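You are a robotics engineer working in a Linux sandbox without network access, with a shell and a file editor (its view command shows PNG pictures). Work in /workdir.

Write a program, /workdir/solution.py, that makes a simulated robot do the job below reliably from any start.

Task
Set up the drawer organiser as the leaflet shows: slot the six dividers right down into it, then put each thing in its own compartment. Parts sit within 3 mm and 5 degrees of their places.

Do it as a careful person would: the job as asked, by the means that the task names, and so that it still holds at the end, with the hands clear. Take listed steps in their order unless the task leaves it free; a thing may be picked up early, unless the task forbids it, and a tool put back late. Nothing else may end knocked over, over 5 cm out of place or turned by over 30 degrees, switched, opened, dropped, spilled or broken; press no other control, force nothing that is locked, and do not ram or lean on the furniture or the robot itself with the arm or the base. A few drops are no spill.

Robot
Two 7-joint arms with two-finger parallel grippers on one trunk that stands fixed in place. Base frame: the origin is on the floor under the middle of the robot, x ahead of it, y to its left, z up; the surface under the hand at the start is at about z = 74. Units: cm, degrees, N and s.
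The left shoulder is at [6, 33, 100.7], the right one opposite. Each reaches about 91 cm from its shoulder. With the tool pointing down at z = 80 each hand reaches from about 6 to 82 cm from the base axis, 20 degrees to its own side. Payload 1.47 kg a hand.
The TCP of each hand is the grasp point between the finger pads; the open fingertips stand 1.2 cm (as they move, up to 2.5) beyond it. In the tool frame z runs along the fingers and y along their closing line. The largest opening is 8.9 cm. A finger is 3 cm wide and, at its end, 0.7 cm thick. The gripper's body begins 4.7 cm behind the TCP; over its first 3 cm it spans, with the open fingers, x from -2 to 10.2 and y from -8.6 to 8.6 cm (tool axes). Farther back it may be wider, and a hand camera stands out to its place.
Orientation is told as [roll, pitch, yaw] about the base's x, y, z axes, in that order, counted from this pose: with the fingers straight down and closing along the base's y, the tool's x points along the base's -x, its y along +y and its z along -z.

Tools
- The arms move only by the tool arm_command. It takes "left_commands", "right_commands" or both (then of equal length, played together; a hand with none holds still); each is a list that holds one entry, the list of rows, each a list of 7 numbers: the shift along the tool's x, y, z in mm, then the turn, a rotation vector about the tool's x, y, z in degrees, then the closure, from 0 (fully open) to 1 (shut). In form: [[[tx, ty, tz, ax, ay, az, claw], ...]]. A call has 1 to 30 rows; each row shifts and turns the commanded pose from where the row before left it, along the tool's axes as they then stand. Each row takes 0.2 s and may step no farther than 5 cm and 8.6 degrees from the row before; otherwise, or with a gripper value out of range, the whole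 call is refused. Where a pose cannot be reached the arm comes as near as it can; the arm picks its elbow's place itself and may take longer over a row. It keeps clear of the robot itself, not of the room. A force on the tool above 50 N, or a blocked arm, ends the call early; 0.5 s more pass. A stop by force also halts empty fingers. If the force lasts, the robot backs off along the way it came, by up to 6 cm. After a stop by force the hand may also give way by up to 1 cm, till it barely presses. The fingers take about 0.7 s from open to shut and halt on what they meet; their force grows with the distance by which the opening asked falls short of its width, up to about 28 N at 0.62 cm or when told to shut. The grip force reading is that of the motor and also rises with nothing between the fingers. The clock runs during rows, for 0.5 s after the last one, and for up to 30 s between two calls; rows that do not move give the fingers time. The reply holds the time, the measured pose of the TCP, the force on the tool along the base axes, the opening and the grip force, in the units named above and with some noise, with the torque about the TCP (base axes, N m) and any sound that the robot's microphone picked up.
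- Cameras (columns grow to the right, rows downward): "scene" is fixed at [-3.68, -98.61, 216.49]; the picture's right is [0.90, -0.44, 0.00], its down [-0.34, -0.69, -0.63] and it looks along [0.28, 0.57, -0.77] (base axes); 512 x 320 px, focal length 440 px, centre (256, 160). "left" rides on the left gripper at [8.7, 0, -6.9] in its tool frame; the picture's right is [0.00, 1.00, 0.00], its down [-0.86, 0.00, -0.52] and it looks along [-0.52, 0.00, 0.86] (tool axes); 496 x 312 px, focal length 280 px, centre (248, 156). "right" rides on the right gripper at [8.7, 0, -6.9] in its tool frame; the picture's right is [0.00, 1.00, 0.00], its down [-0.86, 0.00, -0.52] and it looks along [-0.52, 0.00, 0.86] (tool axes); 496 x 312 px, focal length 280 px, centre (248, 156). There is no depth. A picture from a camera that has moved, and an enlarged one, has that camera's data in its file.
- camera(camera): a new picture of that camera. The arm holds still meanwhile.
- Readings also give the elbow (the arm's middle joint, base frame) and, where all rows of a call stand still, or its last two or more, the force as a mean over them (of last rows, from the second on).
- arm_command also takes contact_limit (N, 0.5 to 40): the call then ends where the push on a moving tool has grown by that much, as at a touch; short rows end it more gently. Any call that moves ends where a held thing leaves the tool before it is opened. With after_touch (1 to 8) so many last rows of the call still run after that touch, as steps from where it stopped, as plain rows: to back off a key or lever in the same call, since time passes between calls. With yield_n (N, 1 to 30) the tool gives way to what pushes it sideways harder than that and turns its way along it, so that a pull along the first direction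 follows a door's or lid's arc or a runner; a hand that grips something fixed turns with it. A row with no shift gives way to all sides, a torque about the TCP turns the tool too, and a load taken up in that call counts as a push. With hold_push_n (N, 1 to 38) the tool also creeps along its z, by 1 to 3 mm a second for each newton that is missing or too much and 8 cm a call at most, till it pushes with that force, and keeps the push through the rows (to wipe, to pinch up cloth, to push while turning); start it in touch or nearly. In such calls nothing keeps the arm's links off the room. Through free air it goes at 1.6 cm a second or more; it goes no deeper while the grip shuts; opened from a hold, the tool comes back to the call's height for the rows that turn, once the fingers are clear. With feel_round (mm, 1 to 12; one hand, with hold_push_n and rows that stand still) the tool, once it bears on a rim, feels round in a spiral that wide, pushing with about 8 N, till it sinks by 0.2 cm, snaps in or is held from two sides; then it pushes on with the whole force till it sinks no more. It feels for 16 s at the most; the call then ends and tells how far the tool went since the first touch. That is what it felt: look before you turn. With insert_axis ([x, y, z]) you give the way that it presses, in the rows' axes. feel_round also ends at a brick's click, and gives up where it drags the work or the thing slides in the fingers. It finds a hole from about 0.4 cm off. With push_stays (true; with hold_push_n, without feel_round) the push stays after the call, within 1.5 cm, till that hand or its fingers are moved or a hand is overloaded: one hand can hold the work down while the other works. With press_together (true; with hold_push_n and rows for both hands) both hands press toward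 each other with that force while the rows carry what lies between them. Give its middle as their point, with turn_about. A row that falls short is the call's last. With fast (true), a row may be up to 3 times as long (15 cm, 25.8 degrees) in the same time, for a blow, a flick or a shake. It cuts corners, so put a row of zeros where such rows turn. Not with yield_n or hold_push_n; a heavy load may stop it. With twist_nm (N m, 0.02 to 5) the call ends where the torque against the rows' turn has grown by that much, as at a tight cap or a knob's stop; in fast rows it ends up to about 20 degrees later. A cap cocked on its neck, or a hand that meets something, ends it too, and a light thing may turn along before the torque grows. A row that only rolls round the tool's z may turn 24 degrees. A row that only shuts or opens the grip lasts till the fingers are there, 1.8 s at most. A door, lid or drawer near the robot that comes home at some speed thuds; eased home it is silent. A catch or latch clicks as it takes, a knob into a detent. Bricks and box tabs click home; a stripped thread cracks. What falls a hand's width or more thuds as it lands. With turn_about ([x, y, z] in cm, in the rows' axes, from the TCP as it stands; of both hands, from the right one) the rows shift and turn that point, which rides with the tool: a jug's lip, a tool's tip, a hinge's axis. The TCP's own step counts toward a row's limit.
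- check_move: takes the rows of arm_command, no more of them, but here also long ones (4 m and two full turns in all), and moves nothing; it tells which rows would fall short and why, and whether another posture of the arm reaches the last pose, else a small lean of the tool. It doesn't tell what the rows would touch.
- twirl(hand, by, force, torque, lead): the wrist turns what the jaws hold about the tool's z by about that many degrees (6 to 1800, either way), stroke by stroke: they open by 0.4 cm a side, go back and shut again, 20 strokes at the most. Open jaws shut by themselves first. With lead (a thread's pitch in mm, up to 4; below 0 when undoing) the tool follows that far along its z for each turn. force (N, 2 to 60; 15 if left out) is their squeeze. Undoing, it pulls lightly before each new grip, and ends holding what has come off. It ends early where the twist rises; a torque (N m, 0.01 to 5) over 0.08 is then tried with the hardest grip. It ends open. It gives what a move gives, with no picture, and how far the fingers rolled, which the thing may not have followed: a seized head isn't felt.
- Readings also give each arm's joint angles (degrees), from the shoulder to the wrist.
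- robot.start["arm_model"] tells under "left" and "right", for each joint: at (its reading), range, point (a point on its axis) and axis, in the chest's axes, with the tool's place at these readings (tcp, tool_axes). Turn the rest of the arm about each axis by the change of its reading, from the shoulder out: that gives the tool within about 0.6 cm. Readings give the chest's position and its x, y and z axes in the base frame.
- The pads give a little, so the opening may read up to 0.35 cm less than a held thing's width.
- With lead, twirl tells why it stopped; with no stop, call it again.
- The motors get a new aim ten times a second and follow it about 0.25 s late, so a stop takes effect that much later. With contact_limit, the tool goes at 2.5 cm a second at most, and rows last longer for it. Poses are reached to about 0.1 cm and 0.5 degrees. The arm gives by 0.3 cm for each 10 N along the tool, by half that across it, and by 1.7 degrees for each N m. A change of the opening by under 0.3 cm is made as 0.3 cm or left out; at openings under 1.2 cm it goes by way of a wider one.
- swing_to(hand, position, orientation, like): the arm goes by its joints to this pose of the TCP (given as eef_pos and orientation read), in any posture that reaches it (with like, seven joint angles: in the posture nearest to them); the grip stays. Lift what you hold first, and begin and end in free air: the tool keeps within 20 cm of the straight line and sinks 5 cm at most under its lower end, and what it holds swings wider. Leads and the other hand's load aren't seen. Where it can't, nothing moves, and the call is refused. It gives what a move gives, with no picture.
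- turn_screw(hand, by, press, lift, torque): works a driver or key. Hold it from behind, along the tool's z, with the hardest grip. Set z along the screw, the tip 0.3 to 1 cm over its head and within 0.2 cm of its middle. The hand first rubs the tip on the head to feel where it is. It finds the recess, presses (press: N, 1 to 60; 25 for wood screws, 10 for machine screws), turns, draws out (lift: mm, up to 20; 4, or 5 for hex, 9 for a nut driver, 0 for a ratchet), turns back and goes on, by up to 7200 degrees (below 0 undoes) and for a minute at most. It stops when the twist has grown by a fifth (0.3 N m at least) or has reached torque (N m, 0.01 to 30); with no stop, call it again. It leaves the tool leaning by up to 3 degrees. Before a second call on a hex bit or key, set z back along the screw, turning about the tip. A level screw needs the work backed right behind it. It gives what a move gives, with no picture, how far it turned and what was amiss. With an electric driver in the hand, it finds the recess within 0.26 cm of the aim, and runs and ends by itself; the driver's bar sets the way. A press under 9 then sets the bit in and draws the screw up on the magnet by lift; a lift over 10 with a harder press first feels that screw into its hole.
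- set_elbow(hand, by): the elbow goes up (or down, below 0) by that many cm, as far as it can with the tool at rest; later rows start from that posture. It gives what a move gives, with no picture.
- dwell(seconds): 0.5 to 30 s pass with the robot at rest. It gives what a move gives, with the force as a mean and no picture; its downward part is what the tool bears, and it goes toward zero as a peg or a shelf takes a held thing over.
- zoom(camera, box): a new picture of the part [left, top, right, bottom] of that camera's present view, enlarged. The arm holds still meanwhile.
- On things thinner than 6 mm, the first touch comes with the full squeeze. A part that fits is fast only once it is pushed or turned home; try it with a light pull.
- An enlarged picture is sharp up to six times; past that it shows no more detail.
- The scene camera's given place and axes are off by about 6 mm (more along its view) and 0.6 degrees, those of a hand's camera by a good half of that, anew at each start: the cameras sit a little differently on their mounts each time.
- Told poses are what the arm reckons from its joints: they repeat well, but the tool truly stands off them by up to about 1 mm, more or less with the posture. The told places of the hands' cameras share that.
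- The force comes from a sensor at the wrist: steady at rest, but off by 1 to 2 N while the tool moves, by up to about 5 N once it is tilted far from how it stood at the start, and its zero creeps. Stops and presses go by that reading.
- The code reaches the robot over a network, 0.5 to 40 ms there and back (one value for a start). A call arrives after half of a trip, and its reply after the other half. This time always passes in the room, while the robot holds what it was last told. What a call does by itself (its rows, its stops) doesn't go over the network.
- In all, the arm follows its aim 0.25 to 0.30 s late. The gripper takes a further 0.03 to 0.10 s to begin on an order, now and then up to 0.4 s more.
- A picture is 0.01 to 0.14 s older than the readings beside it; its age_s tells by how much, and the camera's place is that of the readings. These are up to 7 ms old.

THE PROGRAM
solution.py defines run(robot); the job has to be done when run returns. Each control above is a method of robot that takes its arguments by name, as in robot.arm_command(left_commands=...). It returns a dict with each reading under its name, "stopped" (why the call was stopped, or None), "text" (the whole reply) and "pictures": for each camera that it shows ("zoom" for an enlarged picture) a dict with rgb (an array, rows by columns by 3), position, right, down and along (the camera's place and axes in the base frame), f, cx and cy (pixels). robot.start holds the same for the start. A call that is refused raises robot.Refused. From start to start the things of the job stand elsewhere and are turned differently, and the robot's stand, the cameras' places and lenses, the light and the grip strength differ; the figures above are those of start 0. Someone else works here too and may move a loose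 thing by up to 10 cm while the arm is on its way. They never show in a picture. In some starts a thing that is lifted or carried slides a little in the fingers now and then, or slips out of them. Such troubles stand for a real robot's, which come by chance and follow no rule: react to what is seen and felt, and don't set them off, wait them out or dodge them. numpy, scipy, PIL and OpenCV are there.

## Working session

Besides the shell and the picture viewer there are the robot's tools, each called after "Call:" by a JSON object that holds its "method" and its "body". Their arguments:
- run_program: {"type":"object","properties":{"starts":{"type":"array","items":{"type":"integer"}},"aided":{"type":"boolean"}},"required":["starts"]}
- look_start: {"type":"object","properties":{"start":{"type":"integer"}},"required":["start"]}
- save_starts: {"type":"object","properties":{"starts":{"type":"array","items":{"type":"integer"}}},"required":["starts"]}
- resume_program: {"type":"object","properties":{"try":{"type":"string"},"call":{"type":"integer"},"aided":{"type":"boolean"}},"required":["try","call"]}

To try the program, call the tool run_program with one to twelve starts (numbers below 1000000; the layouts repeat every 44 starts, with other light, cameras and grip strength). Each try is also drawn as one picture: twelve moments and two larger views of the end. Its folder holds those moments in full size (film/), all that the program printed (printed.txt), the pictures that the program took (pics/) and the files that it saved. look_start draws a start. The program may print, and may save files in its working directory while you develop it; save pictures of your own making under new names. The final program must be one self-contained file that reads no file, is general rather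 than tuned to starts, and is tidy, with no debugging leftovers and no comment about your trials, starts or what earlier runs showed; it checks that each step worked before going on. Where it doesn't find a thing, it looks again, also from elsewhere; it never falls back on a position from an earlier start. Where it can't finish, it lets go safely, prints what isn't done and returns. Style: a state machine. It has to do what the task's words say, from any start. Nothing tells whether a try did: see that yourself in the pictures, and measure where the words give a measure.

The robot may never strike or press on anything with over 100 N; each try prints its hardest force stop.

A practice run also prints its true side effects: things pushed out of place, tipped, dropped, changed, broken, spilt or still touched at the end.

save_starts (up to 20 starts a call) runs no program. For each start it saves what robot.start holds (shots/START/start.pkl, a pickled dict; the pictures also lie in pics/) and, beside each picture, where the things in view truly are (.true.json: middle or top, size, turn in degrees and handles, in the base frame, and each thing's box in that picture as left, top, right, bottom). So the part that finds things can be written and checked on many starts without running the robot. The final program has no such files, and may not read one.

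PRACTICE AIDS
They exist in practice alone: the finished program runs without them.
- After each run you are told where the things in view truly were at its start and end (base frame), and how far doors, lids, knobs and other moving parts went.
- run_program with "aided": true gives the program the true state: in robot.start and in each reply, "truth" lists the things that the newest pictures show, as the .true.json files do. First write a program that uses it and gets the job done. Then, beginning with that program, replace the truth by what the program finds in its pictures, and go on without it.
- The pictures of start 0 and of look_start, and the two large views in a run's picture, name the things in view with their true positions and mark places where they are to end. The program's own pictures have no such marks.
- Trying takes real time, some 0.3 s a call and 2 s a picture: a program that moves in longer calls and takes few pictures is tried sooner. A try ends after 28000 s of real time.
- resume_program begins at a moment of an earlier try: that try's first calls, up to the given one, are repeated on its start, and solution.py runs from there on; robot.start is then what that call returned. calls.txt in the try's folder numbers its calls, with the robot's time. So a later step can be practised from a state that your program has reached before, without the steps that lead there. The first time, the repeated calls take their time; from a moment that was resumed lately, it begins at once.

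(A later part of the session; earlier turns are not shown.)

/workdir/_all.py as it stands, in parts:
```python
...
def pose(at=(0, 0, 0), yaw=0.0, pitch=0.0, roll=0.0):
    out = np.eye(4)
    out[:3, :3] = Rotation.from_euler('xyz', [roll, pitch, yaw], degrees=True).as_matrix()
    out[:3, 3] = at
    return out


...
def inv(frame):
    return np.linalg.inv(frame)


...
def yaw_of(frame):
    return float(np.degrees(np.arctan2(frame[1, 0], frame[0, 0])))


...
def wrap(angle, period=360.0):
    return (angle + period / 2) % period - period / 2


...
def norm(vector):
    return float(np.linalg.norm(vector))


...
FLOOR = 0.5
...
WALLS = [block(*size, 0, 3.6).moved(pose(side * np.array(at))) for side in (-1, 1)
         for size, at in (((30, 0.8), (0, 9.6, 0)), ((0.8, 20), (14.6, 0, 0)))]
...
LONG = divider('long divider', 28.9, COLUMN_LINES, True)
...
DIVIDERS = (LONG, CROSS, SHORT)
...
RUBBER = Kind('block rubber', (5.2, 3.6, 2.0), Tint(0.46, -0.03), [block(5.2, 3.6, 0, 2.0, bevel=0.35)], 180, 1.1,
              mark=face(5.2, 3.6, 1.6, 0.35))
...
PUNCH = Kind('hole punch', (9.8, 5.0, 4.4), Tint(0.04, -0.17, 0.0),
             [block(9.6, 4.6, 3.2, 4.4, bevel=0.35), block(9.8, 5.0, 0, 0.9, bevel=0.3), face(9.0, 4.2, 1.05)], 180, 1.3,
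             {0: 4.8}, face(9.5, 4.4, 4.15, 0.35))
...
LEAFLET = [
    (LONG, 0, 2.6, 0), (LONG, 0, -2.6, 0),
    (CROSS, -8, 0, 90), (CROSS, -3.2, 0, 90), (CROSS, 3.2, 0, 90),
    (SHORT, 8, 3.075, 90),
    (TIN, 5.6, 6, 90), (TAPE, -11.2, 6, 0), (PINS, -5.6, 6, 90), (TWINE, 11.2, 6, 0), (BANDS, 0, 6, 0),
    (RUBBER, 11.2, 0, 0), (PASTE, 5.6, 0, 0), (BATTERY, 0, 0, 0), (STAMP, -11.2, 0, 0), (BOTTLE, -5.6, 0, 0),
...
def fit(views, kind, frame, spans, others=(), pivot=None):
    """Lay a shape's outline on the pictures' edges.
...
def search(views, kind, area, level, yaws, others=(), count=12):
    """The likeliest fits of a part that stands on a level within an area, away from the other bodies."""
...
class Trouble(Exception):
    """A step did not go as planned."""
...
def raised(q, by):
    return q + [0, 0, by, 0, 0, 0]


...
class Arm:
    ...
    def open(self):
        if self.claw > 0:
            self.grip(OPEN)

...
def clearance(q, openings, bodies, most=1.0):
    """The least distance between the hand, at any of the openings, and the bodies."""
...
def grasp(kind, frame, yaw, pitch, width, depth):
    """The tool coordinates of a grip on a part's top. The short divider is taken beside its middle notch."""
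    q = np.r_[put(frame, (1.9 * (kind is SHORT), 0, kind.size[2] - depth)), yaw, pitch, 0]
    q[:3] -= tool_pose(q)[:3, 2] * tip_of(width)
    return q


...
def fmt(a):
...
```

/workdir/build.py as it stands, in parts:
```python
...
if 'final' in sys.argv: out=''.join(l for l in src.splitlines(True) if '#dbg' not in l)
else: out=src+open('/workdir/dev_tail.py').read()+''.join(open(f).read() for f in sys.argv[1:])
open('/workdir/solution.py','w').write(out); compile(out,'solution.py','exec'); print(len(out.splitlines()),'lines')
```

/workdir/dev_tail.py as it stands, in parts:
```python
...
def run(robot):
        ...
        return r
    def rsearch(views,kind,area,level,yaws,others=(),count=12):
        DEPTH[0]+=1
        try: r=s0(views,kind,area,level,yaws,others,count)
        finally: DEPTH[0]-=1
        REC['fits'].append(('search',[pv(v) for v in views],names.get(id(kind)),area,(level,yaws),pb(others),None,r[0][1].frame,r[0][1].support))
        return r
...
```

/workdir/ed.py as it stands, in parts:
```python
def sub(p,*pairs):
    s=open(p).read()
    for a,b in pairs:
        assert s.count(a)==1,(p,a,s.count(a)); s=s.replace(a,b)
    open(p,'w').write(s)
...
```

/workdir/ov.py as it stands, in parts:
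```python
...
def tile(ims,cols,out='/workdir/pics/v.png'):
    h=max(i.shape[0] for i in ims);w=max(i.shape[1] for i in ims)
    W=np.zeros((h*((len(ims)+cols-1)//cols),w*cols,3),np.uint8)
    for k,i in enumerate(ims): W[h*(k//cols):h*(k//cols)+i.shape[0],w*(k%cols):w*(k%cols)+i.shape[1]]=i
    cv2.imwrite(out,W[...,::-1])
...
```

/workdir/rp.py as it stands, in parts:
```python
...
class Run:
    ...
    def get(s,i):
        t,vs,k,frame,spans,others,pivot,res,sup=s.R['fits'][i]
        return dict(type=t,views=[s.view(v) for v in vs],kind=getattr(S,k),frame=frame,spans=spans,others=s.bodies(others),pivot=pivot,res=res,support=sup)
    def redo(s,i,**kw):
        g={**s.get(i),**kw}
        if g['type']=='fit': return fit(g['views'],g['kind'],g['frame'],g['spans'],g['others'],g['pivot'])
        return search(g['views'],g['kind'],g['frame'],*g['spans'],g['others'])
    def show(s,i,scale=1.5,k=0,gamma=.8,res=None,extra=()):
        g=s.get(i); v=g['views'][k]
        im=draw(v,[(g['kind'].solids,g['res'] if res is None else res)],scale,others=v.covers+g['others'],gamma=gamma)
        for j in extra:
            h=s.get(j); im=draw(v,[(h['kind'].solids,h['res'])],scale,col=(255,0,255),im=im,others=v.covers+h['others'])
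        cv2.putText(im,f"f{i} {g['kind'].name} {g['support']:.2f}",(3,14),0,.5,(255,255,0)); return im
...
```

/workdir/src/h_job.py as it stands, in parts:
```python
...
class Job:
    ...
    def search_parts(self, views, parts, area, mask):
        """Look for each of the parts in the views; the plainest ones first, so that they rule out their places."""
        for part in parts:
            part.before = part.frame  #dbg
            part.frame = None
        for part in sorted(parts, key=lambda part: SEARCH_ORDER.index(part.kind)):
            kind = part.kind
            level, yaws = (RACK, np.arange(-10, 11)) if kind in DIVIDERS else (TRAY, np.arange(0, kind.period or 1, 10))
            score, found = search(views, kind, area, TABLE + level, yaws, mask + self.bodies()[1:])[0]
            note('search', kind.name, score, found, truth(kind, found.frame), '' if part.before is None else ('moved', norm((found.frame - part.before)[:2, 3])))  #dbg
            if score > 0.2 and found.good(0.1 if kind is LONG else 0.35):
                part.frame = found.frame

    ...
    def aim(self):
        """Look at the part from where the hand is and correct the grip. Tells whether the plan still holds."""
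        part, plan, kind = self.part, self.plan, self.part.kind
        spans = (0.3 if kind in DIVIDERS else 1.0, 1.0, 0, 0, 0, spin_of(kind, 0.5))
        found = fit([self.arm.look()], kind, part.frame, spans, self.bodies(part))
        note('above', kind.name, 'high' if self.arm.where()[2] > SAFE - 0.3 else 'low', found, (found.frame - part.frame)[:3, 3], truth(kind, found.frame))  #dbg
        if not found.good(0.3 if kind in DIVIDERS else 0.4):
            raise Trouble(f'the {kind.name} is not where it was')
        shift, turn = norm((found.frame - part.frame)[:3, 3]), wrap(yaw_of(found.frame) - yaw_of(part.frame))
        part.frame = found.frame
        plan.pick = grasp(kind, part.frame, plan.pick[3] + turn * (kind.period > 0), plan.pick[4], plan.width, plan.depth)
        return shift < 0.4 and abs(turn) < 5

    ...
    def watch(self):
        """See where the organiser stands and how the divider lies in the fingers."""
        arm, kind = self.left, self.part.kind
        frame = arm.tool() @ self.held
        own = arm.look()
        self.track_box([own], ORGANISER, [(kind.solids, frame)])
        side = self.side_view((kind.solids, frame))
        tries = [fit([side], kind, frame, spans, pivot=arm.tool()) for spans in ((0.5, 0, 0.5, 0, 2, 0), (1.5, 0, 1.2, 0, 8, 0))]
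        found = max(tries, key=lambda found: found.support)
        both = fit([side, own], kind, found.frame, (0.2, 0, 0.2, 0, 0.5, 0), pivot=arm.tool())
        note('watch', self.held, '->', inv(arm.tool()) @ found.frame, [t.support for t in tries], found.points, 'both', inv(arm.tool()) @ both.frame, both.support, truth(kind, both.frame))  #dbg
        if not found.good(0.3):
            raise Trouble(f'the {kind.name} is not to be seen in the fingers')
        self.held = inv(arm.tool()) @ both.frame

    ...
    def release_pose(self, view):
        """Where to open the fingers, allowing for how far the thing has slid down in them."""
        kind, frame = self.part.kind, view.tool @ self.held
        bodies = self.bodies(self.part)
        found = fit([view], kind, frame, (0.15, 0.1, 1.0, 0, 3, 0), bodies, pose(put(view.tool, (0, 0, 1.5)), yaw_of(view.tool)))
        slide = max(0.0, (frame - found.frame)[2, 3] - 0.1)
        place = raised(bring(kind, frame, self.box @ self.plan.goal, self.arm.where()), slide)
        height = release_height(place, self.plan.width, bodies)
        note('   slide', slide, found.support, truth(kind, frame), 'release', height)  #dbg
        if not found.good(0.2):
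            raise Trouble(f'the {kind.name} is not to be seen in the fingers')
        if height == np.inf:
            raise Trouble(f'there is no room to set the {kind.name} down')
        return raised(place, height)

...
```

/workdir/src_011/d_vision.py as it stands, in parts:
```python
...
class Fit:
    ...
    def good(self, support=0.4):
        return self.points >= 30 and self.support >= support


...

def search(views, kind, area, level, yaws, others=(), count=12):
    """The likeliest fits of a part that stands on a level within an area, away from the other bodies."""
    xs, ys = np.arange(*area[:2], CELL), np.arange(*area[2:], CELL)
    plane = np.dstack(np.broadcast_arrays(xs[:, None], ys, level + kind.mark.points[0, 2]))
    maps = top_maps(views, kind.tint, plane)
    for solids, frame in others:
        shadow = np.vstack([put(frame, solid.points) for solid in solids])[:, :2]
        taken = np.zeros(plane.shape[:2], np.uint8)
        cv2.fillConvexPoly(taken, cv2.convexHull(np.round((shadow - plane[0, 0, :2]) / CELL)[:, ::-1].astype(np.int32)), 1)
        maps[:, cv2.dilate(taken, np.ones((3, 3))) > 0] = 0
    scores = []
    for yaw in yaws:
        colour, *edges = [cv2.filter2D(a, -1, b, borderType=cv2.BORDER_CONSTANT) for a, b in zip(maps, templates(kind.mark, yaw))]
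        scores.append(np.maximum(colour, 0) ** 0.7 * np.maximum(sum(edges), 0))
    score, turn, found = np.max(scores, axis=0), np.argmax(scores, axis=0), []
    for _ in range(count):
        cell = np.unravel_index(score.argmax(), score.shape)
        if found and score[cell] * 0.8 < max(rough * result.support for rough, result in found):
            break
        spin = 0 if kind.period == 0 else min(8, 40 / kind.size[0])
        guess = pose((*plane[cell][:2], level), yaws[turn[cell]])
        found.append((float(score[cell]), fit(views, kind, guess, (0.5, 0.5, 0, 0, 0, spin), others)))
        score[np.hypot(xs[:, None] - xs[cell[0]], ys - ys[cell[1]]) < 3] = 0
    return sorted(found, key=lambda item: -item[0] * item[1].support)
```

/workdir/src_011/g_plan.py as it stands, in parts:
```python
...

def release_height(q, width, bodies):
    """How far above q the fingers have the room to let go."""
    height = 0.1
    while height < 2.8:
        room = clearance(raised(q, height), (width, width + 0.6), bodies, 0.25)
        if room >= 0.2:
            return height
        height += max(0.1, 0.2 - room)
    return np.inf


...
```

```bash
cd /workdir && sed -n 105,125p runs/013_start46/log.txt | cut -c1-200; grep -h "plan\|slide" runs/013_start{3,8,14,46}/log.txt | grep -A2 " 3.60 1.10\| 5.20 1.10" | cut -c1-200 | head -30; grep -h "checked twine" runs/013_start*/log.txt | cut -c1-200; python rp.py 013_start46 223 224 013_start16 19 013_start15 142
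```

```text
c109 f40 TROUBLE the left hand was stopped: stopped in row 7 (left hand): the held thing left the tool; the commanded pose is now the measured one
c109 f40 == RECOVER cross divider 208.30 wall 189
c110 f40 right swung [0.06 0.03 0.01 -0.30 0.00 0.20] [-24 -37 -1 137 -1 79 -115]
c113 f40 left swung [-0.04 0.03 -0.01 0.10 -0.14 0.00] [43 -1 -5 126 -19 40 51]
c114 f40 left at [48.26 4.44 92.12 179.80 20.20 0.00] err [0.06 -0.00 0.02 -0.20 0.06 0.00] [42 1 -5 129 -21 35 52] elbow [10 29 129]
c115 f41    track <-0.02 0.01 0.00|0.0 0.0 0.12> 0.98 132
c115 f41    box <51.96 4.46 74.00|0.0 0.0 -89.50> 
c115 f41 == CHOOSE cross divider 220.30 wall 201
c115 f41 == FIND cross divider 220.30 wall 201
c117 f41 left swung [0.00 0.01 0.00 0.10 -0.14 0.10] [-25 9 11 105 23 72 -112]
c119 f41 left at [56.52 33.47 101.86 179.80 22.50 0.00] err [-0.02 0.01 -0.05 -0.20 0.36 0.00] [-24 -11 23 127 7 40 -6] elbow [6 30 130]
c120 f42 search cross divider 0.71 fit(<59.41 32.09 74.60|0.0 0.0 0.12> s0.85 n504) TRUE-[0.09 0.01 0.00] yaw -0 tilt 0 
c120 f43 search cross divider 0.71 fit(<59.46 25.70 74.60|0.0 0.0 0.15> s0.77 n512) TRUE-[0.04 -0.00 0.00] yaw -0 tilt 0 [moved 6.39]
c120 f44 search cross divider 0.65 fit(<59.19 28.95 74.60|0.0 0.0 0.17> s0.66 n506) TRUE-[0.11 0.05 0.00] yaw -0 tilt 0 [moved 3.27]
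c120 f45 search short divider 0.59 fit(<59.46 22.49 74.60|0.0 0.0 0.26> s0.71 n441) TRUE-[0.04 0.01 0.00] yaw -0 tilt 0 [moved 0.01]
c120 f45 == DECIDE cross divider 229.30 wall 210
c120 f45 plan left  0.13 0.40 1.80 2.20 [59.41 32.09 78.05 180.12 0.00 0.00] [51.89 12.46 77.95 180.50 0.00 0.00]
c120 f45 == PICK cross divider 229.30 wall 210
c121 f45 right swung [-0.03 0.03 -0.02 -0.20 -0.04 0.10] [38 -8 -23 131 24 48 99]
c123 f45 left at [59.36 32.08 85.99 180.30 -0.10 0.10] err [-0.05 -0.00 -0.01 0.18 -0.10 0.10] [-23 21 26 110 -11 50 9] elbow [20 36 126]
c124 f46 above cross divider high fit(<59.38 32.08 74.60|0.0 0.0 0.13> s0.73 n245) [-0.03 -0.00 0.00] TRUE-[0.12 0.02 0.00] yaw -0 tilt 0
c353 f133 plan right  2.36 3.60 1.10 5.40 [68.85 -34.75 77.72 -114.51 0.00 0.00] [53.36 -3.47 77.82 -87.24 0.00 0.00]
c365 f137    slide 0.09 0.85 TRUE-[-0.03 0.01 -0.04] yaw 0 tilt 0 release inf
c389 f147 plan right  2.36 3.60 1.10 5.40 [68.91 -34.78 77.72 -114.76 0.00 0.00] [53.39 -3.42 77.82 -87.21 0.00 0.00]
c399 f151    slide 0.17 0.92 TRUE-[-0.03 0.06 -0.00] yaw -0 tilt 1 release 2.02
c402 f152    slide 0.17 0.95 TRUE-[-0.06 0.05 0.01] yaw 0 tilt 0 release 2.02
--
c400 f154 plan right  2.34 3.60 1.10 5.40 [66.07 -30.31 77.72 -114.63 0.00 0.00] [54.73 2.14 77.82 -91.74 0.00 0.00]
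c413 f158    slide 0.08 0.75 TRUE-[-0.01 0.01 -0.03] yaw -0 tilt 0 release 2.13
c416 f159    slide 0.45 0.93 TRUE-[-0.03 0.01 -0.39] yaw 0 tilt 1 release 1.72
--
c351 f133 plan right  2.37 3.60 1.10 5.40 [58.38 -31.84 77.72 -191.89 0.00 0.00] [44.19 -3.65 77.82 -90.43 0.00 0.00]
c367 f137    slide 0.03 0.69 TRUE-[-0.01 0.02 0.05] yaw 0 tilt 1 release 2.17
c370 f138    slide 0.19 0.95 TRUE-[-0.04 0.03 -0.00] yaw 0 tilt 0 release 2.01
--
c389 f148 plan right  2.50 3.60 1.10 5.40 [66.06 -41.01 77.72 -235.88 0.00 0.00] [52.09 -6.83 77.82 -269.52 0.00 0.00]
c401 f152    slide 0.09 0.81 TRUE-[0.06 -0.14 0.05] yaw 0 tilt 1 release inf
c428 f162 plan right  2.46 3.60 1.10 5.40 [66.08 -40.95 77.72 -236.07 0.00 0.00] [52.10 -6.80 77.82 -269.48 0.00 0.00]
c439 f166    slide 0.13 0.80 TRUE-[0.02 -0.10 -0.01] yaw -0 tilt 1 release 2.01
c442 f167    slide 0.13 0.85 TRUE-[0.09 -0.09 0.05] yaw -0 tilt 0 release inf
c468 f177 plan right  2.45 3.60 1.10 5.40 [66.09 -40.95 77.72 -235.00 0.00 0.00] [52.10 -6.79 77.82 -269.42 0.00 0.00]
c479 f181    slide 0.09 0.81 TRUE-[0.07 -0.10 -0.03] yaw 0 tilt 1 release inf
c489 f182 plan left  0.42 3.60 1.50 5.40 [72.71 9.54 80.51 150.00 6.00 0.00] [51.81 -1.08 80.61 150.57 6.00 0.00]
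--
c717 f255 plan right  2.40 3.60 1.10 5.40 [66.06 -40.98 77.72 -234.99 0.00 0.00] [52.07 -6.88 77.82 -269.56 0.00 0.00]
c729 f259    slide 0.05 0.72 TRUE-[0.09 -0.07 0.08] yaw 0 tilt 0 release inf
c753 f262 plan right  2.40 3.60 1.10 5.40 [66.04 -40.95 77.72 -234.92 0.00 0.00] [52.07 -6.79 77.82 -269.47 0.00 0.00]
c764 f266    slide 0.12 0.42 TRUE-[0.04 -0.18 -0.01] yaw 0 tilt 0 release inf
c792 f269 plan right  2.40 3.60 1.10 5.40 [65.95 -40.89 77.72 -235.16 0.00 0.00] [52.08 -6.82 77.82 -269.46 0.00 0.00]
c803 f273    slide 0.14 0.89 TRUE-[0.06 -0.11 -0.02] yaw 0 tilt 0 release inf
c812 f274 plan right  0.59 5.20 1.20 7.00 [49.32 -40.16 79.42 -180.00 0.00 0.00] [46.02 4.34 79.52 -119.44 0.00 0.00]
c327 f125 checked twine spool left  <0.04 0.01 0.00|0.0 0.0 -0.00> off <0.04 0.01 0.00|0.0 0.0 -0.00> [0.93 0.93] 181 
c327 f125 checked twine spool right  <-0.04 -0.02 0.00|0.0 0.0 -0.00> off <-0.04 -0.02 0.00|0.0 0.0 0.00> [0.93 0.93] 173 
c385 f148 checked twine spool right  <-0.00 -0.05 0.00|0.0 0.0 0.00> off <-0.00 -0.05 0.00|0.0 0.0 0.00> [0.95 0.95] 182 
c356 f140 checked twine spool left  <0.07 0.00 0.00|0.0 0.0 -0.00> off <0.07 0.00 0.00|0.0 0.0 -0.00> [0.95 0.95] 184 
c336 f125 checked twine spool right  <-0.03 0.01 0.00|0.0 0.0 0.00> off <-0.03 0.01 0.00|0.0 0.0 -0.00> [0.91 0.91] 181 
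c343 f133 checked twine spool right  <0.01 -0.01 0.00|0.0 0.0 0.00> off <0.01 -0.01 0.00|0.0 0.0 0.00> [0.82 0.82] 180 
c331 f125 checked twine spool left  <-0.10 -0.01 0.00|0.0 0.0 0.00> off <-0.10 -0.01 0.00|0.0 0.0 0.00> [0.91 0.91] 181 
c355 f141 checked twine spool right  <-0.03 -0.05 0.00|0.0 0.0 -0.00> off <-0.03 -0.05 0.00|0.0 0.0 0.00> [0.89 0.89] 191 
c382 f147 checked twine spool right  <-0.01 -0.00 0.00|0.0 0.0 -0.00> off <-0.01 -0.00 0.00|0.0 0.0 0.00> [0.94 0.94] 182 
c370 f140 checked twine spool right  <0.03 -0.04 0.00|0.0 0.0 0.00> off <0.03 -0.04 0.00|0.0 0.0 0.00> [0.88 0.88] 181 
c333 f133 checked twine spool right  <0.02 0.04 0.00|0.0 0.0 0.00> off <0.02 0.04 0.00|0.0 0.0 0.00> [0.93 0.93] 171 
c378 f146 checked twine spool right  <-0.03 -0.01 0.00|0.0 0.0 -0.00> off <-0.03 -0.01 0.00|0.0 0.0 0.00> [0.90 0.90] 171 
```

View /workdir/pics/v.png

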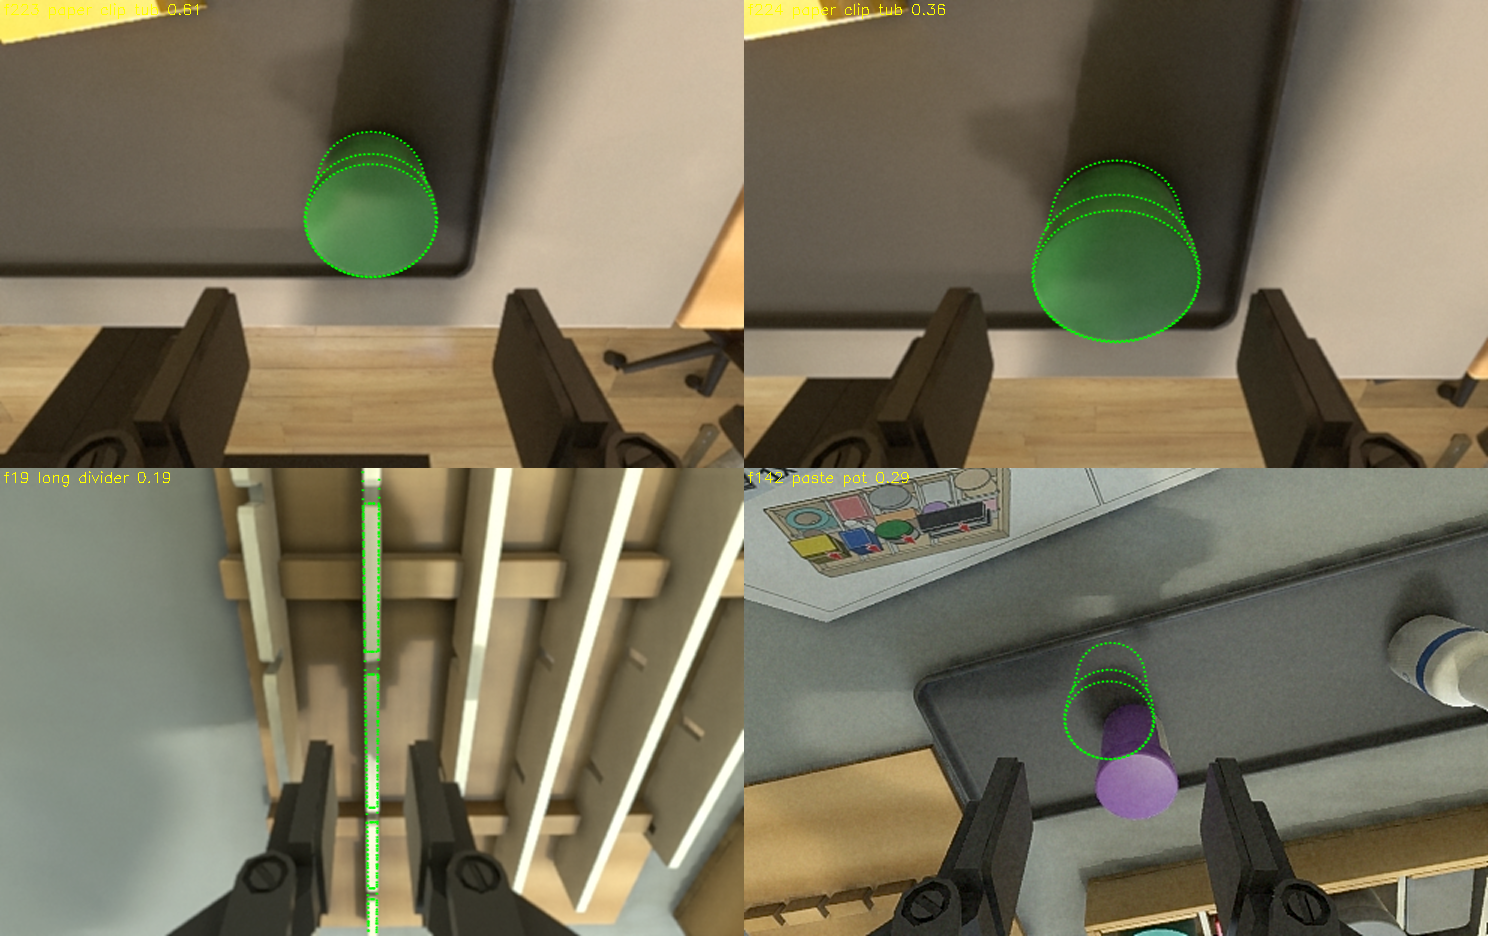

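```bash
cd /workdir && cat > margins.py <<'E'
import sys,re,glob,collections,numpy as np
D=collections.defaultdict(list)
for run in sys.argv[1:]:
  for f in glob.glob(f'/workdir/runs/{run}_start*/log.txt'):
    part=''
    for l in open(f):
        w=l.split()
        if len(w)<3: continue
        if w[2]=='==': part=' '.join(w[4:-3]); continue
        tag=w[2]; where=f.split('/')[-2]+':'+w[1]
        m=None
        if tag=='above': s=float(re.search(r' s([\d.]+) n',l)[1]); key=('above '+('low' if ' low ' in l else 'high'),part)
        elif tag=='along': s=float(re.search(r' s([\d.]+) n',l)[1]); key=('along',part)
        elif tag=='track': s=float(w[-2]); key=('track','')
        elif tag=='side': s=float(w[-1]); key=('side box','')
        elif tag=='slide': s=float(w[4]); key=('slide',part)
        elif tag=='checked': s=max(map(float,re.search(r'> \[([\d. ]+)\] \d+',l)[1].split())); key=('checked',re.search(r'checked (.*) (left|right)',l)[1])
        elif tag=='watch': s=max(map(float,re.search(r'> \[([\d. ]+)\] \d+',l)[1].split())); key=('watch',part)
        elif tag=='seated': s=max(map(float,re.search(r'\] \[([\d. ]+)\] \d+',l)[1].split())); key=('seated',part)
        elif tag=='final': m=re.search(r'final (.*) <.*> ([\d.]+)',l); s=float(m[2]); key=('final',m[1])
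        elif tag=='search': m=re.search(r'search (.*) ([\d.]+) fit.* s([\d.]+) n',l); s=float(m[3]); key=('search',m[1]); D[('searchscore',m[1])].append((float(m[2]),where))
        else: continue
        D[key].append((s,where))
lim={'above high':.55,'above low':.45,'along':.5,'track':.55,'side box':.55,'slide':.4,'checked':.55,'watch':.45,'seated':.55,'final':.55,'search':.5,'searchscore':.35}
for k in sorted(D):
    v=sorted(D[k])
    if v[0][0]<lim[k[0]]: print(k,len(v),'med %.2f'%v[len(v)//2][0],' '.join('%.2f@%s'%x for x in v[:4]))
E
python margins.py 011 013; cat > t19.py <<'E'
from lib import *
box=pose((50,5,74),-90)
bodies=[(WALLS,box)]+[(k.solids,box@pose((u,v,FLOOR),t)) for k,u,v,t in LEAFLET[:11]]
goal=box@pose((11.2,0,FLOOR))
for turn,w in ((0,3.6),(90,5.2)):
  for pitch in (0,12,-12):
    q=grasp(RUBBER,goal,-90+turn,pitch,w,1.1)
    print(turn,pitch,' '.join('%.1f:%.2f'%(h,clearance(raised(q,h),(w,w+.6),bodies)) for h in np.arange(1.6,3.8,.2)))
E
python t19.py
```

```text
('above high', 'battery carton') 24 med 0.93 0.43@011_start1:f140 0.48@013_start45:f172 0.89@011_start9:f157 0.89@013_start19:f158
('above high', 'long divider') 51 med 0.71 0.51@013_start17:f39 0.54@013_start19:f29 0.56@011_start11:f28 0.57@013_start8:f18
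('above high', 'paper clip tub') 29 med 0.59 0.54@013_start3:f199 0.55@011_start11:f172 0.55@011_start5:f184 0.56@013_start17:f197
('above high', 'paste pot') 25 med 0.70 0.29@013_start15:f142 0.57@011_start4:f140 0.60@011_start7:f140 0.65@011_start5:f149
('above high', 'rubber band tub') 25 med 0.65 0.52@013_start46:f141 0.54@011_start13:f141 0.55@011_start11:f116 0.55@013_start48:f134
('above high', 'short divider') 24 med 0.76 0.44@011_start1:f65 0.49@013_start16:f85 0.54@011_start9:f65 0.54@013_start44:f70
('above high', 'twine spool') 26 med 0.76 0.06@013_start8:f126 0.66@013_start19:f126 0.68@011_start12:f124 0.68@013_start46:f133
('above low', 'long divider') 27 med 0.59 0.18@013_start45:f30 0.19@013_start16:f19 0.22@013_start17:f19 0.34@013_start17:f40
('above low', 'paper clip tub') 17 med 0.48 0.35@013_start46:f231 0.36@013_start46:f224 0.36@013_start46:f238 0.36@013_start46:f286
('above low', 'rubber band tub') 12 med 0.59 0.42@013_start46:f142 0.50@013_start16:f150 0.50@013_start3:f127 0.54@013_start18:f127
('above low', 'short divider') 12 med 0.55 0.44@013_start48:f71 0.48@013_start15:f71 0.48@013_start16:f86 0.49@013_start44:f71
('above low', 'washi tape roll') 15 med 0.81 0.14@013_start44:f103 0.67@013_start8:f111 0.76@013_start46:f118 0.77@013_start8:f103
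('along', 'short divider') 24 med 0.61 0.49@013_start19:f74 0.54@011_start1:f64 0.54@011_start9:f64 0.55@013_start45:f88
('checked', 'block rubber') 23 med 0.77 0.47@013_start17:f156 0.48@011_start10:f132 0.50@011_start0:f155 0.50@011_start6:f137
('checked', 'hole punch') 25 med 0.72 0.47@013_start8:f253 0.55@013_start46:f255 0.56@013_start3:f222 0.57@013_start17:f220
('checked', 'stamp tin') 43 med 0.80 0.54@011_start7:f216 0.58@011_start5:f102 0.61@013_start45:f123 0.62@011_start0:f102
('final', 'hole punch') 25 med 0.67 0.38@013_start8:f250 0.47@011_start6:f208 0.51@013_start46:f300 0.54@013_start48:f239
('search', 'hole punch') 40 med 0.62 0.39@013_start46:f100 0.39@013_start8:f138 0.43@013_start46:f162 0.43@013_start8:f93
('search', 'long divider') 53 med 0.56 0.43@013_start16:f25 0.46@011_start1:f15 0.46@013_start16:f15 0.47@011_start6:f15
('searchscore', 'address stamp') 35 med 0.48 0.29@013_start46:f160 0.29@013_start46:f175 0.29@013_start46:f96 0.35@013_start8:f135
('searchscore', 'correction fluid bottle') 36 med 0.44 0.31@011_start4:f84 0.34@013_start8:f136 0.35@013_start8:f90 0.37@013_start14:f90
('searchscore', 'hole punch') 40 med 0.33 0.20@013_start46:f100 0.20@013_start46:f177 0.21@013_start46:f162 0.21@013_start46:f229
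('searchscore', 'staple box') 38 med 0.42 0.34@013_start46:f170 0.36@011_start9:f75 0.36@013_start16:f101 0.36@013_start46:f155
('searchscore', 'twine spool') 29 med 0.65 0.34@013_start17:f103 0.52@011_start0:f116 0.53@011_start0:f87 0.54@011_start7:f82
('searchscore', 'washi tape roll') 27 med 0.39 0.34@013_start46:f92 0.36@011_start2:f79 0.36@013_start16:f105 0.36@013_start18:f85
('side box', '') 298 med 0.86 0.52@011_start6:f53 0.53@011_start6:f66 0.54@011_start6:f30 0.56@011_start6:f24
('slide', 'address stamp') 54 med 0.65 0.34@013_start3:f175 0.40@013_start15:f172 0.47@011_start5:f165 0.49@011_start6:f155
('slide', 'correction fluid bottle') 48 med 0.68 0.30@011_start7:f163 0.31@013_start45:f192 0.32@011_start4:f171 0.42@011_start11:f160
('slide', 'hole punch') 48 med 0.56 0.33@011_start0:f208 0.38@013_start19:f209 0.39@011_start7:f192 0.40@013_start46:f251
('slide', 'paste pot') 48 med 0.64 0.39@011_start4:f143 0.45@011_start11:f132 0.45@011_start4:f142 0.48@013_start17:f160
('slide', 'rubber band tub') 48 med 0.56 0.35@011_start6:f127 0.44@013_start46:f145 0.46@011_start4:f129 0.46@013_start3:f130
('watch', 'cross divider') 74 med 0.85 0.35@013_start17:f75 0.72@013_start19:f60 0.74@011_start2:f60 0.75@011_start5:f51
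0 0 1.6:-0.10 1.8:-0.10 2.0:0.10 2.2:0.23 2.4:0.15 2.6:0.15 2.8:0.15 3.0:0.29 3.2:0.46 3.4:0.66 3.6:0.70
0 12 1.6:-0.10 1.8:-0.10 2.0:-0.10 2.2:-0.01 2.4:0.15 2.6:0.15 2.8:0.15 3.0:0.22 3.2:0.31 3.4:0.48 3.6:0.68
0 -12 1.6:-0.10 1.8:-0.10 2.0:-0.10 2.2:-0.01 2.4:0.15 2.6:0.15 2.8:0.15 3.0:0.22 3.2:0.31 3.4:0.48 3.6:0.68
90 0 1.6:-0.30 1.8:-0.30 2.0:-0.20 2.2:0.00 2.4:0.20 2.6:0.40 2.8:0.60 3.0:0.80 3.2:1.00 3.4:1.00 3.6:1.00
90 12 1.6:-0.30 1.8:-0.30 2.0:-0.30 2.2:-0.30 2.4:-0.11 2.6:0.09 2.8:0.29 3.0:0.49 3.2:0.69 3.4:0.89 3.6:1.00
90 -12 1.6:-0.30 1.8:-0.30 2.0:-0.30 2.2:-0.30 2.4:-0.11 2.6:0.09 2.8:0.29 3.0:0.49 3.2:0.69 3.4:0.89 3.6:1.00
```

```bash
cd /workdir && grep -h "above battery" runs/013_start45/log.txt | cut -c1-200; grep -h -A3 "f140 above" runs/011_start1/log.txt | cut -c1-200; grep -h -B3 -A12 "f75 watch" runs/013_start17/log.txt | cut -c1-250; cat > t20.py <<'E'
from rp import *
r=Run('013_start46'); g=r.get(100)
res=r.redo(100)
for s,f in res: print('%.2f'%s,fmt(f))
ims=[r.show(100,1.0,k) for k in range(6)]
tile(ims,3)
E
python t20.py
```

```text
c456 f172 above battery carton high fit(<42.72 -14.29 74.40|0.0 0.0 169.41> s0.48 n231) [-0.03 0.01 0.00] TRUE-[-0.02 -0.01 0.00] yaw -0 tilt 0
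c458 f173 above battery carton low fit(<42.72 -14.28 74.40|0.0 0.0 169.17> s0.77 n256) [0.00 0.01 0.00] TRUE-[-0.02 -0.02 0.00] yaw -0 tilt 0
c399 f140 above fit(<42.74 -14.29 74.40|0.0 0.0 169.12> s0.43 n235) [0.02 -0.01 0.00] TRUE-[-0.04 -0.01 0.00] yaw -0 tilt 0
c401 f140    settled 0 [0.02 0.00 0.05 0.02 0.10 0.00]
c402 f140 gripped 3.00 3.00 27.40 [-1.10 -0.50 0.20]
c403 f140 == PLACE battery carton 742.60 wall 722
c185 f70 left at [38.73 2.28 85.49 181.20 0.10 -0.10] err [-0.11 -0.01 -0.06 0.10 0.10 -0.10] [19 5 23 130 -3 44 47] elbow [12 28 129]
c187 f71    track <0.01 0.07 0.00|0.0 0.0 -0.08> 0.99 67
c188 f72    side box <0.03 -0.01 0.00|0.0 0.0 0.29> 0.62
c188 f75 watch <0.02 0.00 3.45|-179.9 0.2 0.00> -> <-0.14 -0.00 3.85|-179.9 0.1 0.00> [0.35 0.35] 300 both <-0.15 -0.00 3.85|-179.9 0.1 0.00> 0.37 TRUE-[-0.13 0.03 -1.06] yaw 0 tilt 1
c194 f75    settled 4 [0.03 -0.03 0.01 0.32 -0.15 -0.30]
c195 f75    down 2.70 [-0.04 -0.00 2.71 -0.22 0.15 0.30] F [-0.10 -0.50 0.50] M [-0.06 -0.04 0.05] tip 0.04
c196 f75    down 2.20 [-0.03 -0.00 2.20 -0.22 0.15 0.30] F [0.10 -0.60 -0.20] M [-0.06 -0.01 0.05] tip 0.01
c197 f75    down 1.60 [-0.04 -0.00 1.56 -0.22 0.15 0.30] F [-0.10 -0.70 0.20] M [-0.05 -0.03 0.04] tip 0.03
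c198 f75    down 1.00 [-0.05 -0.03 1.22 -0.22 0.75 0.30] F [-2.10 1.10 3.80] M [-0.06 -0.32 0.07] tip 0.32
c198 f75 BLOCKED 0.32 0.00 0
c200 f76    track <0.05 -0.01 0.00|0.0 0.0 -0.34> 1.00 68
c201 f77    side box <0.03 -0.03 0.00|0.0 0.0 0.30> 0.62
c201 f80 watch <-0.15 -0.00 3.85|-179.9 0.1 0.00> -> <-0.23 -0.00 4.89|-179.9 -2.3 0.00> [0.53 0.84] 299 both <-0.23 -0.00 4.88|-179.9 -2.3 0.00> 0.84 TRUE-[-0.05 0.04 0.09] yaw 0 tilt 2
c207 f80    settled 4 [-0.06 0.03 0.04 -0.12 0.00 0.00]
c208 f80    down 2.70 [0.09 -0.00 2.70 0.22 -0.00 -0.10] F [0.10 0.20 -0.10] M [0.01 0.02 0.03] tip -0.02
c209 f80    down 2.20 [0.04 -0.02 2.21 0.22 -0.00 -0.00] F [0.10 0.20 -0.10] M [0.03 0.00 0.04] tip 0.00
0.20 fit(<67.75 -20.85 74.40|0.0 0.0 -1.03> s0.39 n597)
0.26 fit(<65.67 14.88 74.40|0.0 0.0 90.66> s0.18 n471)
0.24 fit(<65.69 12.43 74.40|0.0 0.0 90.58> s0.15 n476)
0.24 fit(<66.13 -2.31 74.40|0.0 0.0 89.89> s0.06 n491)
0.27 fit(<66.13 0.53 74.40|0.0 0.0 90.05> s0.05 n514)
0.21 fit(<79.93 -3.47 74.40|0.0 0.0 98.38> s0.06 n371)
0.25 fit(<55.49 -15.14 74.40|0.0 0.0 0.17> s0.05 n711)
0.21 fit(<80.20 -6.42 74.40|0.0 0.0 91.73> s0.06 n386)
0.22 fit(<58.55 -15.14 74.40|0.0 0.0 -0.04> s0.05 n784)
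0.25 fit(<66.12 3.61 74.40|0.0 0.0 90.13> s0.04 n457)
0.23 fit(<66.11 6.69 74.40|0.0 0.0 90.21> s0.04 n443)
0.19 fit(<52.36 -15.15 74.40|0.0 0.0 0.24> s0.05 n644)
```

View /workdir/pics/v.png

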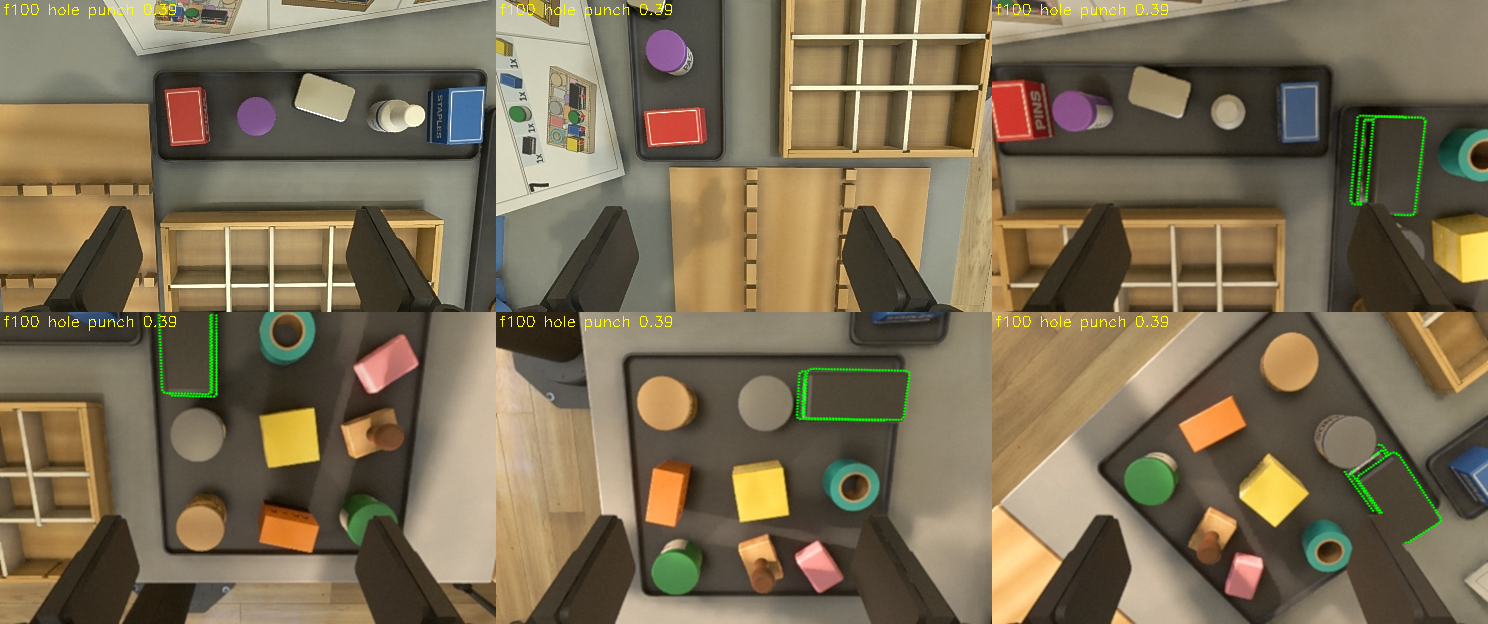

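```bash
cd /workdir && grep -h -B4 "left the tool; the commanded pose is now the measured one \[" runs/01[013]_start*/log.txt | grep -v "settled\|^--" | sed 's/the commanded pose is now the measured one//; s/stopped in //' | cut -c1-200; grep -n "search.*moved [0-9]" runs/013_start18/log.txt | awk '$NF+0>0.3' | cut -c1-200; grep -h "slide" runs/01[13]_start*/log.txt | awk '$4>0.3' | cut -c1-120 | head -40
```

```text
c272 f88 gripped 5.04 5.20 21.50 [-0.20 0.40 0.90]
c273 f89 in hand <-0.04 0.00 4.47|179.9 -0.1 0.06> -> <0.11 0.01 4.33|179.8 -0.1 0.06> 0.83 216 px 0.80 1.41  w 5.04
c274 f89 == PLACE washi tape roll 534.20
c275 f89 left STOPPED row 6 (left hand): the held thing left the tool;  [48.67 4.80 86.52 178.80 0.20 -0.10] F [0.70 0.20 0.60] M [-0.05 0.14 -0.02] w 4.07
c288 f106 above fit(<57.05 -27.02 74.40|0.0 0.0 0.00> s0.83 n220) [-0.08 -0.02 0.00] 
c291 f106 gripped 5.05 5.20 27.50 [0.10 0.90 0.30]
c292 f106 == PLACE washi tape roll 521.00 wall 515
c293 f106 right STOPPED row 8 (right hand): the held thing left the tool;  [56.72 -23.99 86.11 -163.80 0.00 0.00] F [0.20 0.30 -0.10] M [-0.04 0.04 0.00] w 3.97
c430 f151 above fit(<68.07 -9.70 74.40|0.0 0.0 0.00> s0.80 n102) [0.06 -0.04 0.00] TRUE-[-0.07 0.00 0.00] yaw 0 tilt 0
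c433 f151 gripped 2.00 1.95 25.20 [0.20 -0.80 -0.20]
c434 f151 == PLACE correction fluid bottle 788.70 wall 748
c435 f151 right STOPPED row 4 (right hand): the held thing left the tool;  [68.06 -9.74 88.42 -150.00 0.10 0.10] F [0.30 -0.10 -0.60] M [-0.01 0.03 -0.01] w 0.96
c480 f175 above staple box low fit(<68.02 -6.73 74.40|0.0 0.0 3.29> s0.82 n489) [-0.02 -0.01 0.00] TRUE-[-0.02 0.03 -0.00] yaw -0 tilt 0
c482 f175 gripped 3.60 3.60 26.60 [0.30 -0.60 0.10]
c483 f175 == PLACE staple box 859.00 wall 790
c484 f175 right STOPPED row 8 (right hand): the held thing left the tool;  [65.90 -5.13 86.61 -177.10 0.50 -0.20] F [0.80 -0.30 -0.50] M [0.03 0.11 0.01] w 2.56
c510 f182 above staple box low fit(<68.62 -6.31 74.40|0.0 0.0 11.10> s0.86 n490) [-0.00 0.01 0.00] TRUE-[-0.02 0.01 -0.00] yaw -0 tilt 0
c512 f182 gripped 3.60 3.60 26.80 [0.80 -0.80 0.20]
c513 f182 == PLACE staple box 914.90 wall 837
c514 f182 right STOPPED row 12 (right hand): the held thing left the tool;  [58.74 0.83 86.72 -174.60 0.10 -0.10] F [1.00 -0.80 -0.10] M [0.08 0.16 -0.01] w 2.56
c105 f40 above cross divider low fit(<59.40 28.92 74.60|0.0 0.0 0.13> s0.71 n245) [-0.00 0.00 0.00] TRUE-[0.10 -0.02 0.00] yaw -0 tilt 0
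c107 f40 gripped 0.40 0.40 25.70 [-0.20 0.20 0.00]
c108 f40 == SLOT cross divider 206.60 wall 187
c109 f40 left STOPPED row 7 (left hand): the held thing left the tool;  [58.89 27.81 85.57 179.70 0.50 -0.10] F [-0.10 0.20 0.10] M [-0.03 0.00 -0.01] w 0.00
c408 f151    slide 0.63 0.86 TRUE-[-0.03 0.02 -0.49] yaw 0 tilt 1 release 1.44
c411 f152    slide 0.64 0.93 TRUE-[-0.04 0.03 -0.51] yaw 0 tilt 1 release 1.44
c259 f97    slide 0.61 0.65  release 1.03
c262 f98    slide 0.56 0.73  release 1.07
c486 f167    slide 0.34 0.79 TRUE-[-0.05 0.03 -0.31] yaw -0 tilt 0 release 0.50
c489 f168    slide 0.39 0.89 TRUE-[-0.04 -0.01 -0.30] yaw 0 tilt 0 release 0.36
c242 f90    slide 0.63 0.74  release 1.07
c245 f91    slide 0.58 0.69  release 1.11
c534 f188    slide 0.41 0.60 TRUE-[-0.01 -0.02 -0.47] yaw -0 tilt 0 release 0.86
c539 f189    slide 0.45 0.61 TRUE-[-0.06 -0.02 -0.41] yaw -0 tilt 0 release 0.75
c594 f205    slide 0.48 0.82 TRUE-[-0.01 -0.01 -0.56] yaw -0 tilt 1 release 0.10
c597 f206    slide 0.45 0.92 TRUE-[-0.00 -0.02 -0.60] yaw 0 tilt 1 release 0.10
c498 f180    slide 0.44 0.66 TRUE-[0.05 0.02 -0.43] yaw -0 tilt 1 release 0.63
c501 f181    slide 0.52 0.77 TRUE-[0.00 -0.05 -0.40] yaw -0 tilt 0 release 0.55
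c265 f104    slide 0.57 0.64  release 0.10
c268 f105    slide 0.57 0.61  release 0.10
c679 f243    slide 0.49 0.77 TRUE-[0.08 -0.08 -0.57] yaw 0 tilt 0 release 0.10
c682 f244    slide 0.48 0.88 TRUE-[0.06 -0.02 -0.59] yaw 0 tilt 0 release 0.10
c416 f159    slide 0.45 0.93 TRUE-[-0.03 0.01 -0.39] yaw 0 tilt 1 release 1.72
```

```bash
cd /workdir && python - <<'E'
from ed import *
p='src/h_job.py'
sub(p,("""        if not found.good(0.3 if kind in DIVIDERS else 0.4):
            raise Trouble(f'the {kind.name} is not where it was')
        shift, turn = norm((found.frame - part.frame)[:3, 3]), wrap(yaw_of(found.frame) - yaw_of(part.frame))
""","""        shift, turn = norm((found.frame - part.frame)[:3, 3]), wrap(yaw_of(found.frame) - yaw_of(part.frame))
        if not found.good(0.15 if shift < 0.2 else 0.4):
            raise Trouble(f'the {kind.name} is not where it was')
"""),
("if score > 0.2 and found.good(0.1 if kind is LONG else 0.35):","if score > (0.1 if kind is PUNCH else 0.18) and found.good(0.1 if kind is LONG else 0.3):"),
("(1.5, 0, 1.2, 0, 8, 0))]","(1.5, 0, 1.8, 0, 8, 0))]"),
("        height = release_height(place, self.plan.width, bodies)\n","        height = min(release_height(place, self.plan.width, bodies), release_height(place, self.plan.width, bodies, 0.03) + 0.2)\n"))
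sub('src/g_plan.py',("def release_height(q, width, bodies):","def release_height(q, width, bodies, needed=0.2):"),
("        if room >= 0.2:","        if room >= needed:"),("max(0.1, 0.2 - room)","max(0.1, needed - room)"))
sub('src/d_vision.py',("others=(), count=12):","others=(), count=30):"))
sub('dev_tail.py',("others=(),count=12):","others=(),count=30):"))
E
python build.py; cat lib.py; cat > t21.py <<'E'
from rp import *
r=Run('013_start17')
for i in (73,74):
    g=r.get(i); print(g['spans'],fmt(inv(g['pivot'])@g['res']),g['support'])
f=r.redo(74,spans=(1.5,0,1.8,0,8,0)); print(fmt(inv(g['pivot'])@f.frame),f.support)
import glob,os
bad=0;n=0
for d in sorted(glob.glob('runs/013_start*'))[:6]:
    r=Run(os.path.basename(d))
    for i,x in enumerate(r.R['fits']):
        if x[0]=='fit' and tuple(x[4])==(1.5,0,1.2,0,8,0):
            f=r.redo(i,spans=(1.5,0,1.8,0,8,0)); n+=1
            if norm((f.frame-x[7])[:3,3])>.05: print(d,i,fmt(inv(x[6])@f.frame),f.support,fmt(inv(x[6])@x[7]),x[8])
print(n)
E
python t21.py; grep -n -A30 "c514 f182 TROUBLE" runs/013_start18/log.txt | grep "search\|above" | cut -c1-200
```

```text
1471 lines
import glob,pickle,numpy as np,cv2,time,sys
src=''.join(open(f).read() for f in sorted(glob.glob('/workdir/src/*.py')))
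open('/workdir/_all.py','w').write(src+open('/workdir/dev_tail.py').read())
import _all as S
from _all import *
from ov import tile
np.set_printoptions(precision=2,suppress=True,linewidth=190)
def draw(view,bodies,scale=2,col=(0,255,0),im=None,others=None,gamma=1):
    if im is None: im=cv2.resize((view.rgb**gamma*255).astype(np.uint8),None,fx=scale,fy=scale,interpolation=cv2.INTER_CUBIC)
    for solids,frame in bodies:
        P,N=outline(view,solids,frame,view.covers if others is None else others)
        for u in view.project(put(frame,P)):
            cv2.circle(im,tuple(np.round(((u+.5)*scale-.5)*16).astype(int).tolist()),10,col,-1,cv2.LINE_AA,4)
    return im
def crop(im,view,P,r,scale=2):
    u=np.round(view.project(np.array(P,float))*scale).astype(int); im=np.pad(im,((r*3,r*3),(r*3,r*3),(0,0))); u=np.clip(u,-r,[im.shape[1]-5*r,im.shape[0]-5*r])+3*r
    return im[u[1]-r:u[1]+r,u[0]-r:u[0]+r]
def V(r,err=np.zeros(6)): return View(r,r['tcp'],r['width'],err)
def truth_of(R): return {t['name']:t for r in R for t in r['truth']}
def tframe(t): return pose((*t['centre'][:2],t['foot_top_z'][0]),t['yaw']+(90 if t['size'][1]>t['size'][0] else 0))
(0.5, 0, 0.5, 0, 2, 0) <-0.14 -0.00 3.85|-179.9 0.1 0.00> 0.3532919134126955
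(1.5, 0, 1.2, 0, 8, 0) <-0.14 -0.00 3.85|-179.9 0.1 0.00> 0.35412758258427623
<-0.17 -0.00 4.94|-179.9 -0.6 0.00> 0.8537072275829659
runs/013_start17 74 <-0.17 -0.00 4.94|-179.9 -0.6 0.00> 0.8537072275829659 <-0.14 -0.00 3.85|-179.9 0.1 0.00> 0.35412758258427623
40
514-c534 f184 search memo cube 0.72 fit(<51.37 -26.71 74.40|0.0 0.0 29.68> s0.92 n564) TRUE-[-0.07 0.01 0.00] yaw 0 tilt 0 [moved 0.03]
515-c534 f185 search staple box 0.42 fit(<66.46 -1.29 74.40|0.0 0.0 42.28> s0.71 n702) TRUE-[-0.16 -0.01 0.40] yaw -1 tilt 8 
516-c534 f186 search paper clip tub 0.64 fit(<44.36 -35.18 74.40|0.0 0.0 0.00> s0.80 n324) TRUE-[-0.06 -0.02 0.00] yaw 0 tilt 0 [moved 0.05]
517-c534 f187 search hole punch 0.31 fit(<63.04 -16.17 74.40|0.0 0.0 0.07> s0.59 n810) TRUE-[-0.24 -0.03 -0.00] yaw -0 tilt 0 [moved 0.03]
523-c538 f188 above staple box high fit(<66.49 -1.39 74.40|0.0 0.0 42.70> s0.69 n412) [0.03 -0.10 0.00] TRUE-[-0.19 0.09 0.40] yaw -2 tilt 8
524-c540 f189 above staple box low fit(<66.47 -1.44 74.40|0.0 0.0 42.99> s0.62 n489) [-0.02 -0.05 0.00] TRUE-[-0.17 0.14 0.40] yaw -2 tilt 8
```

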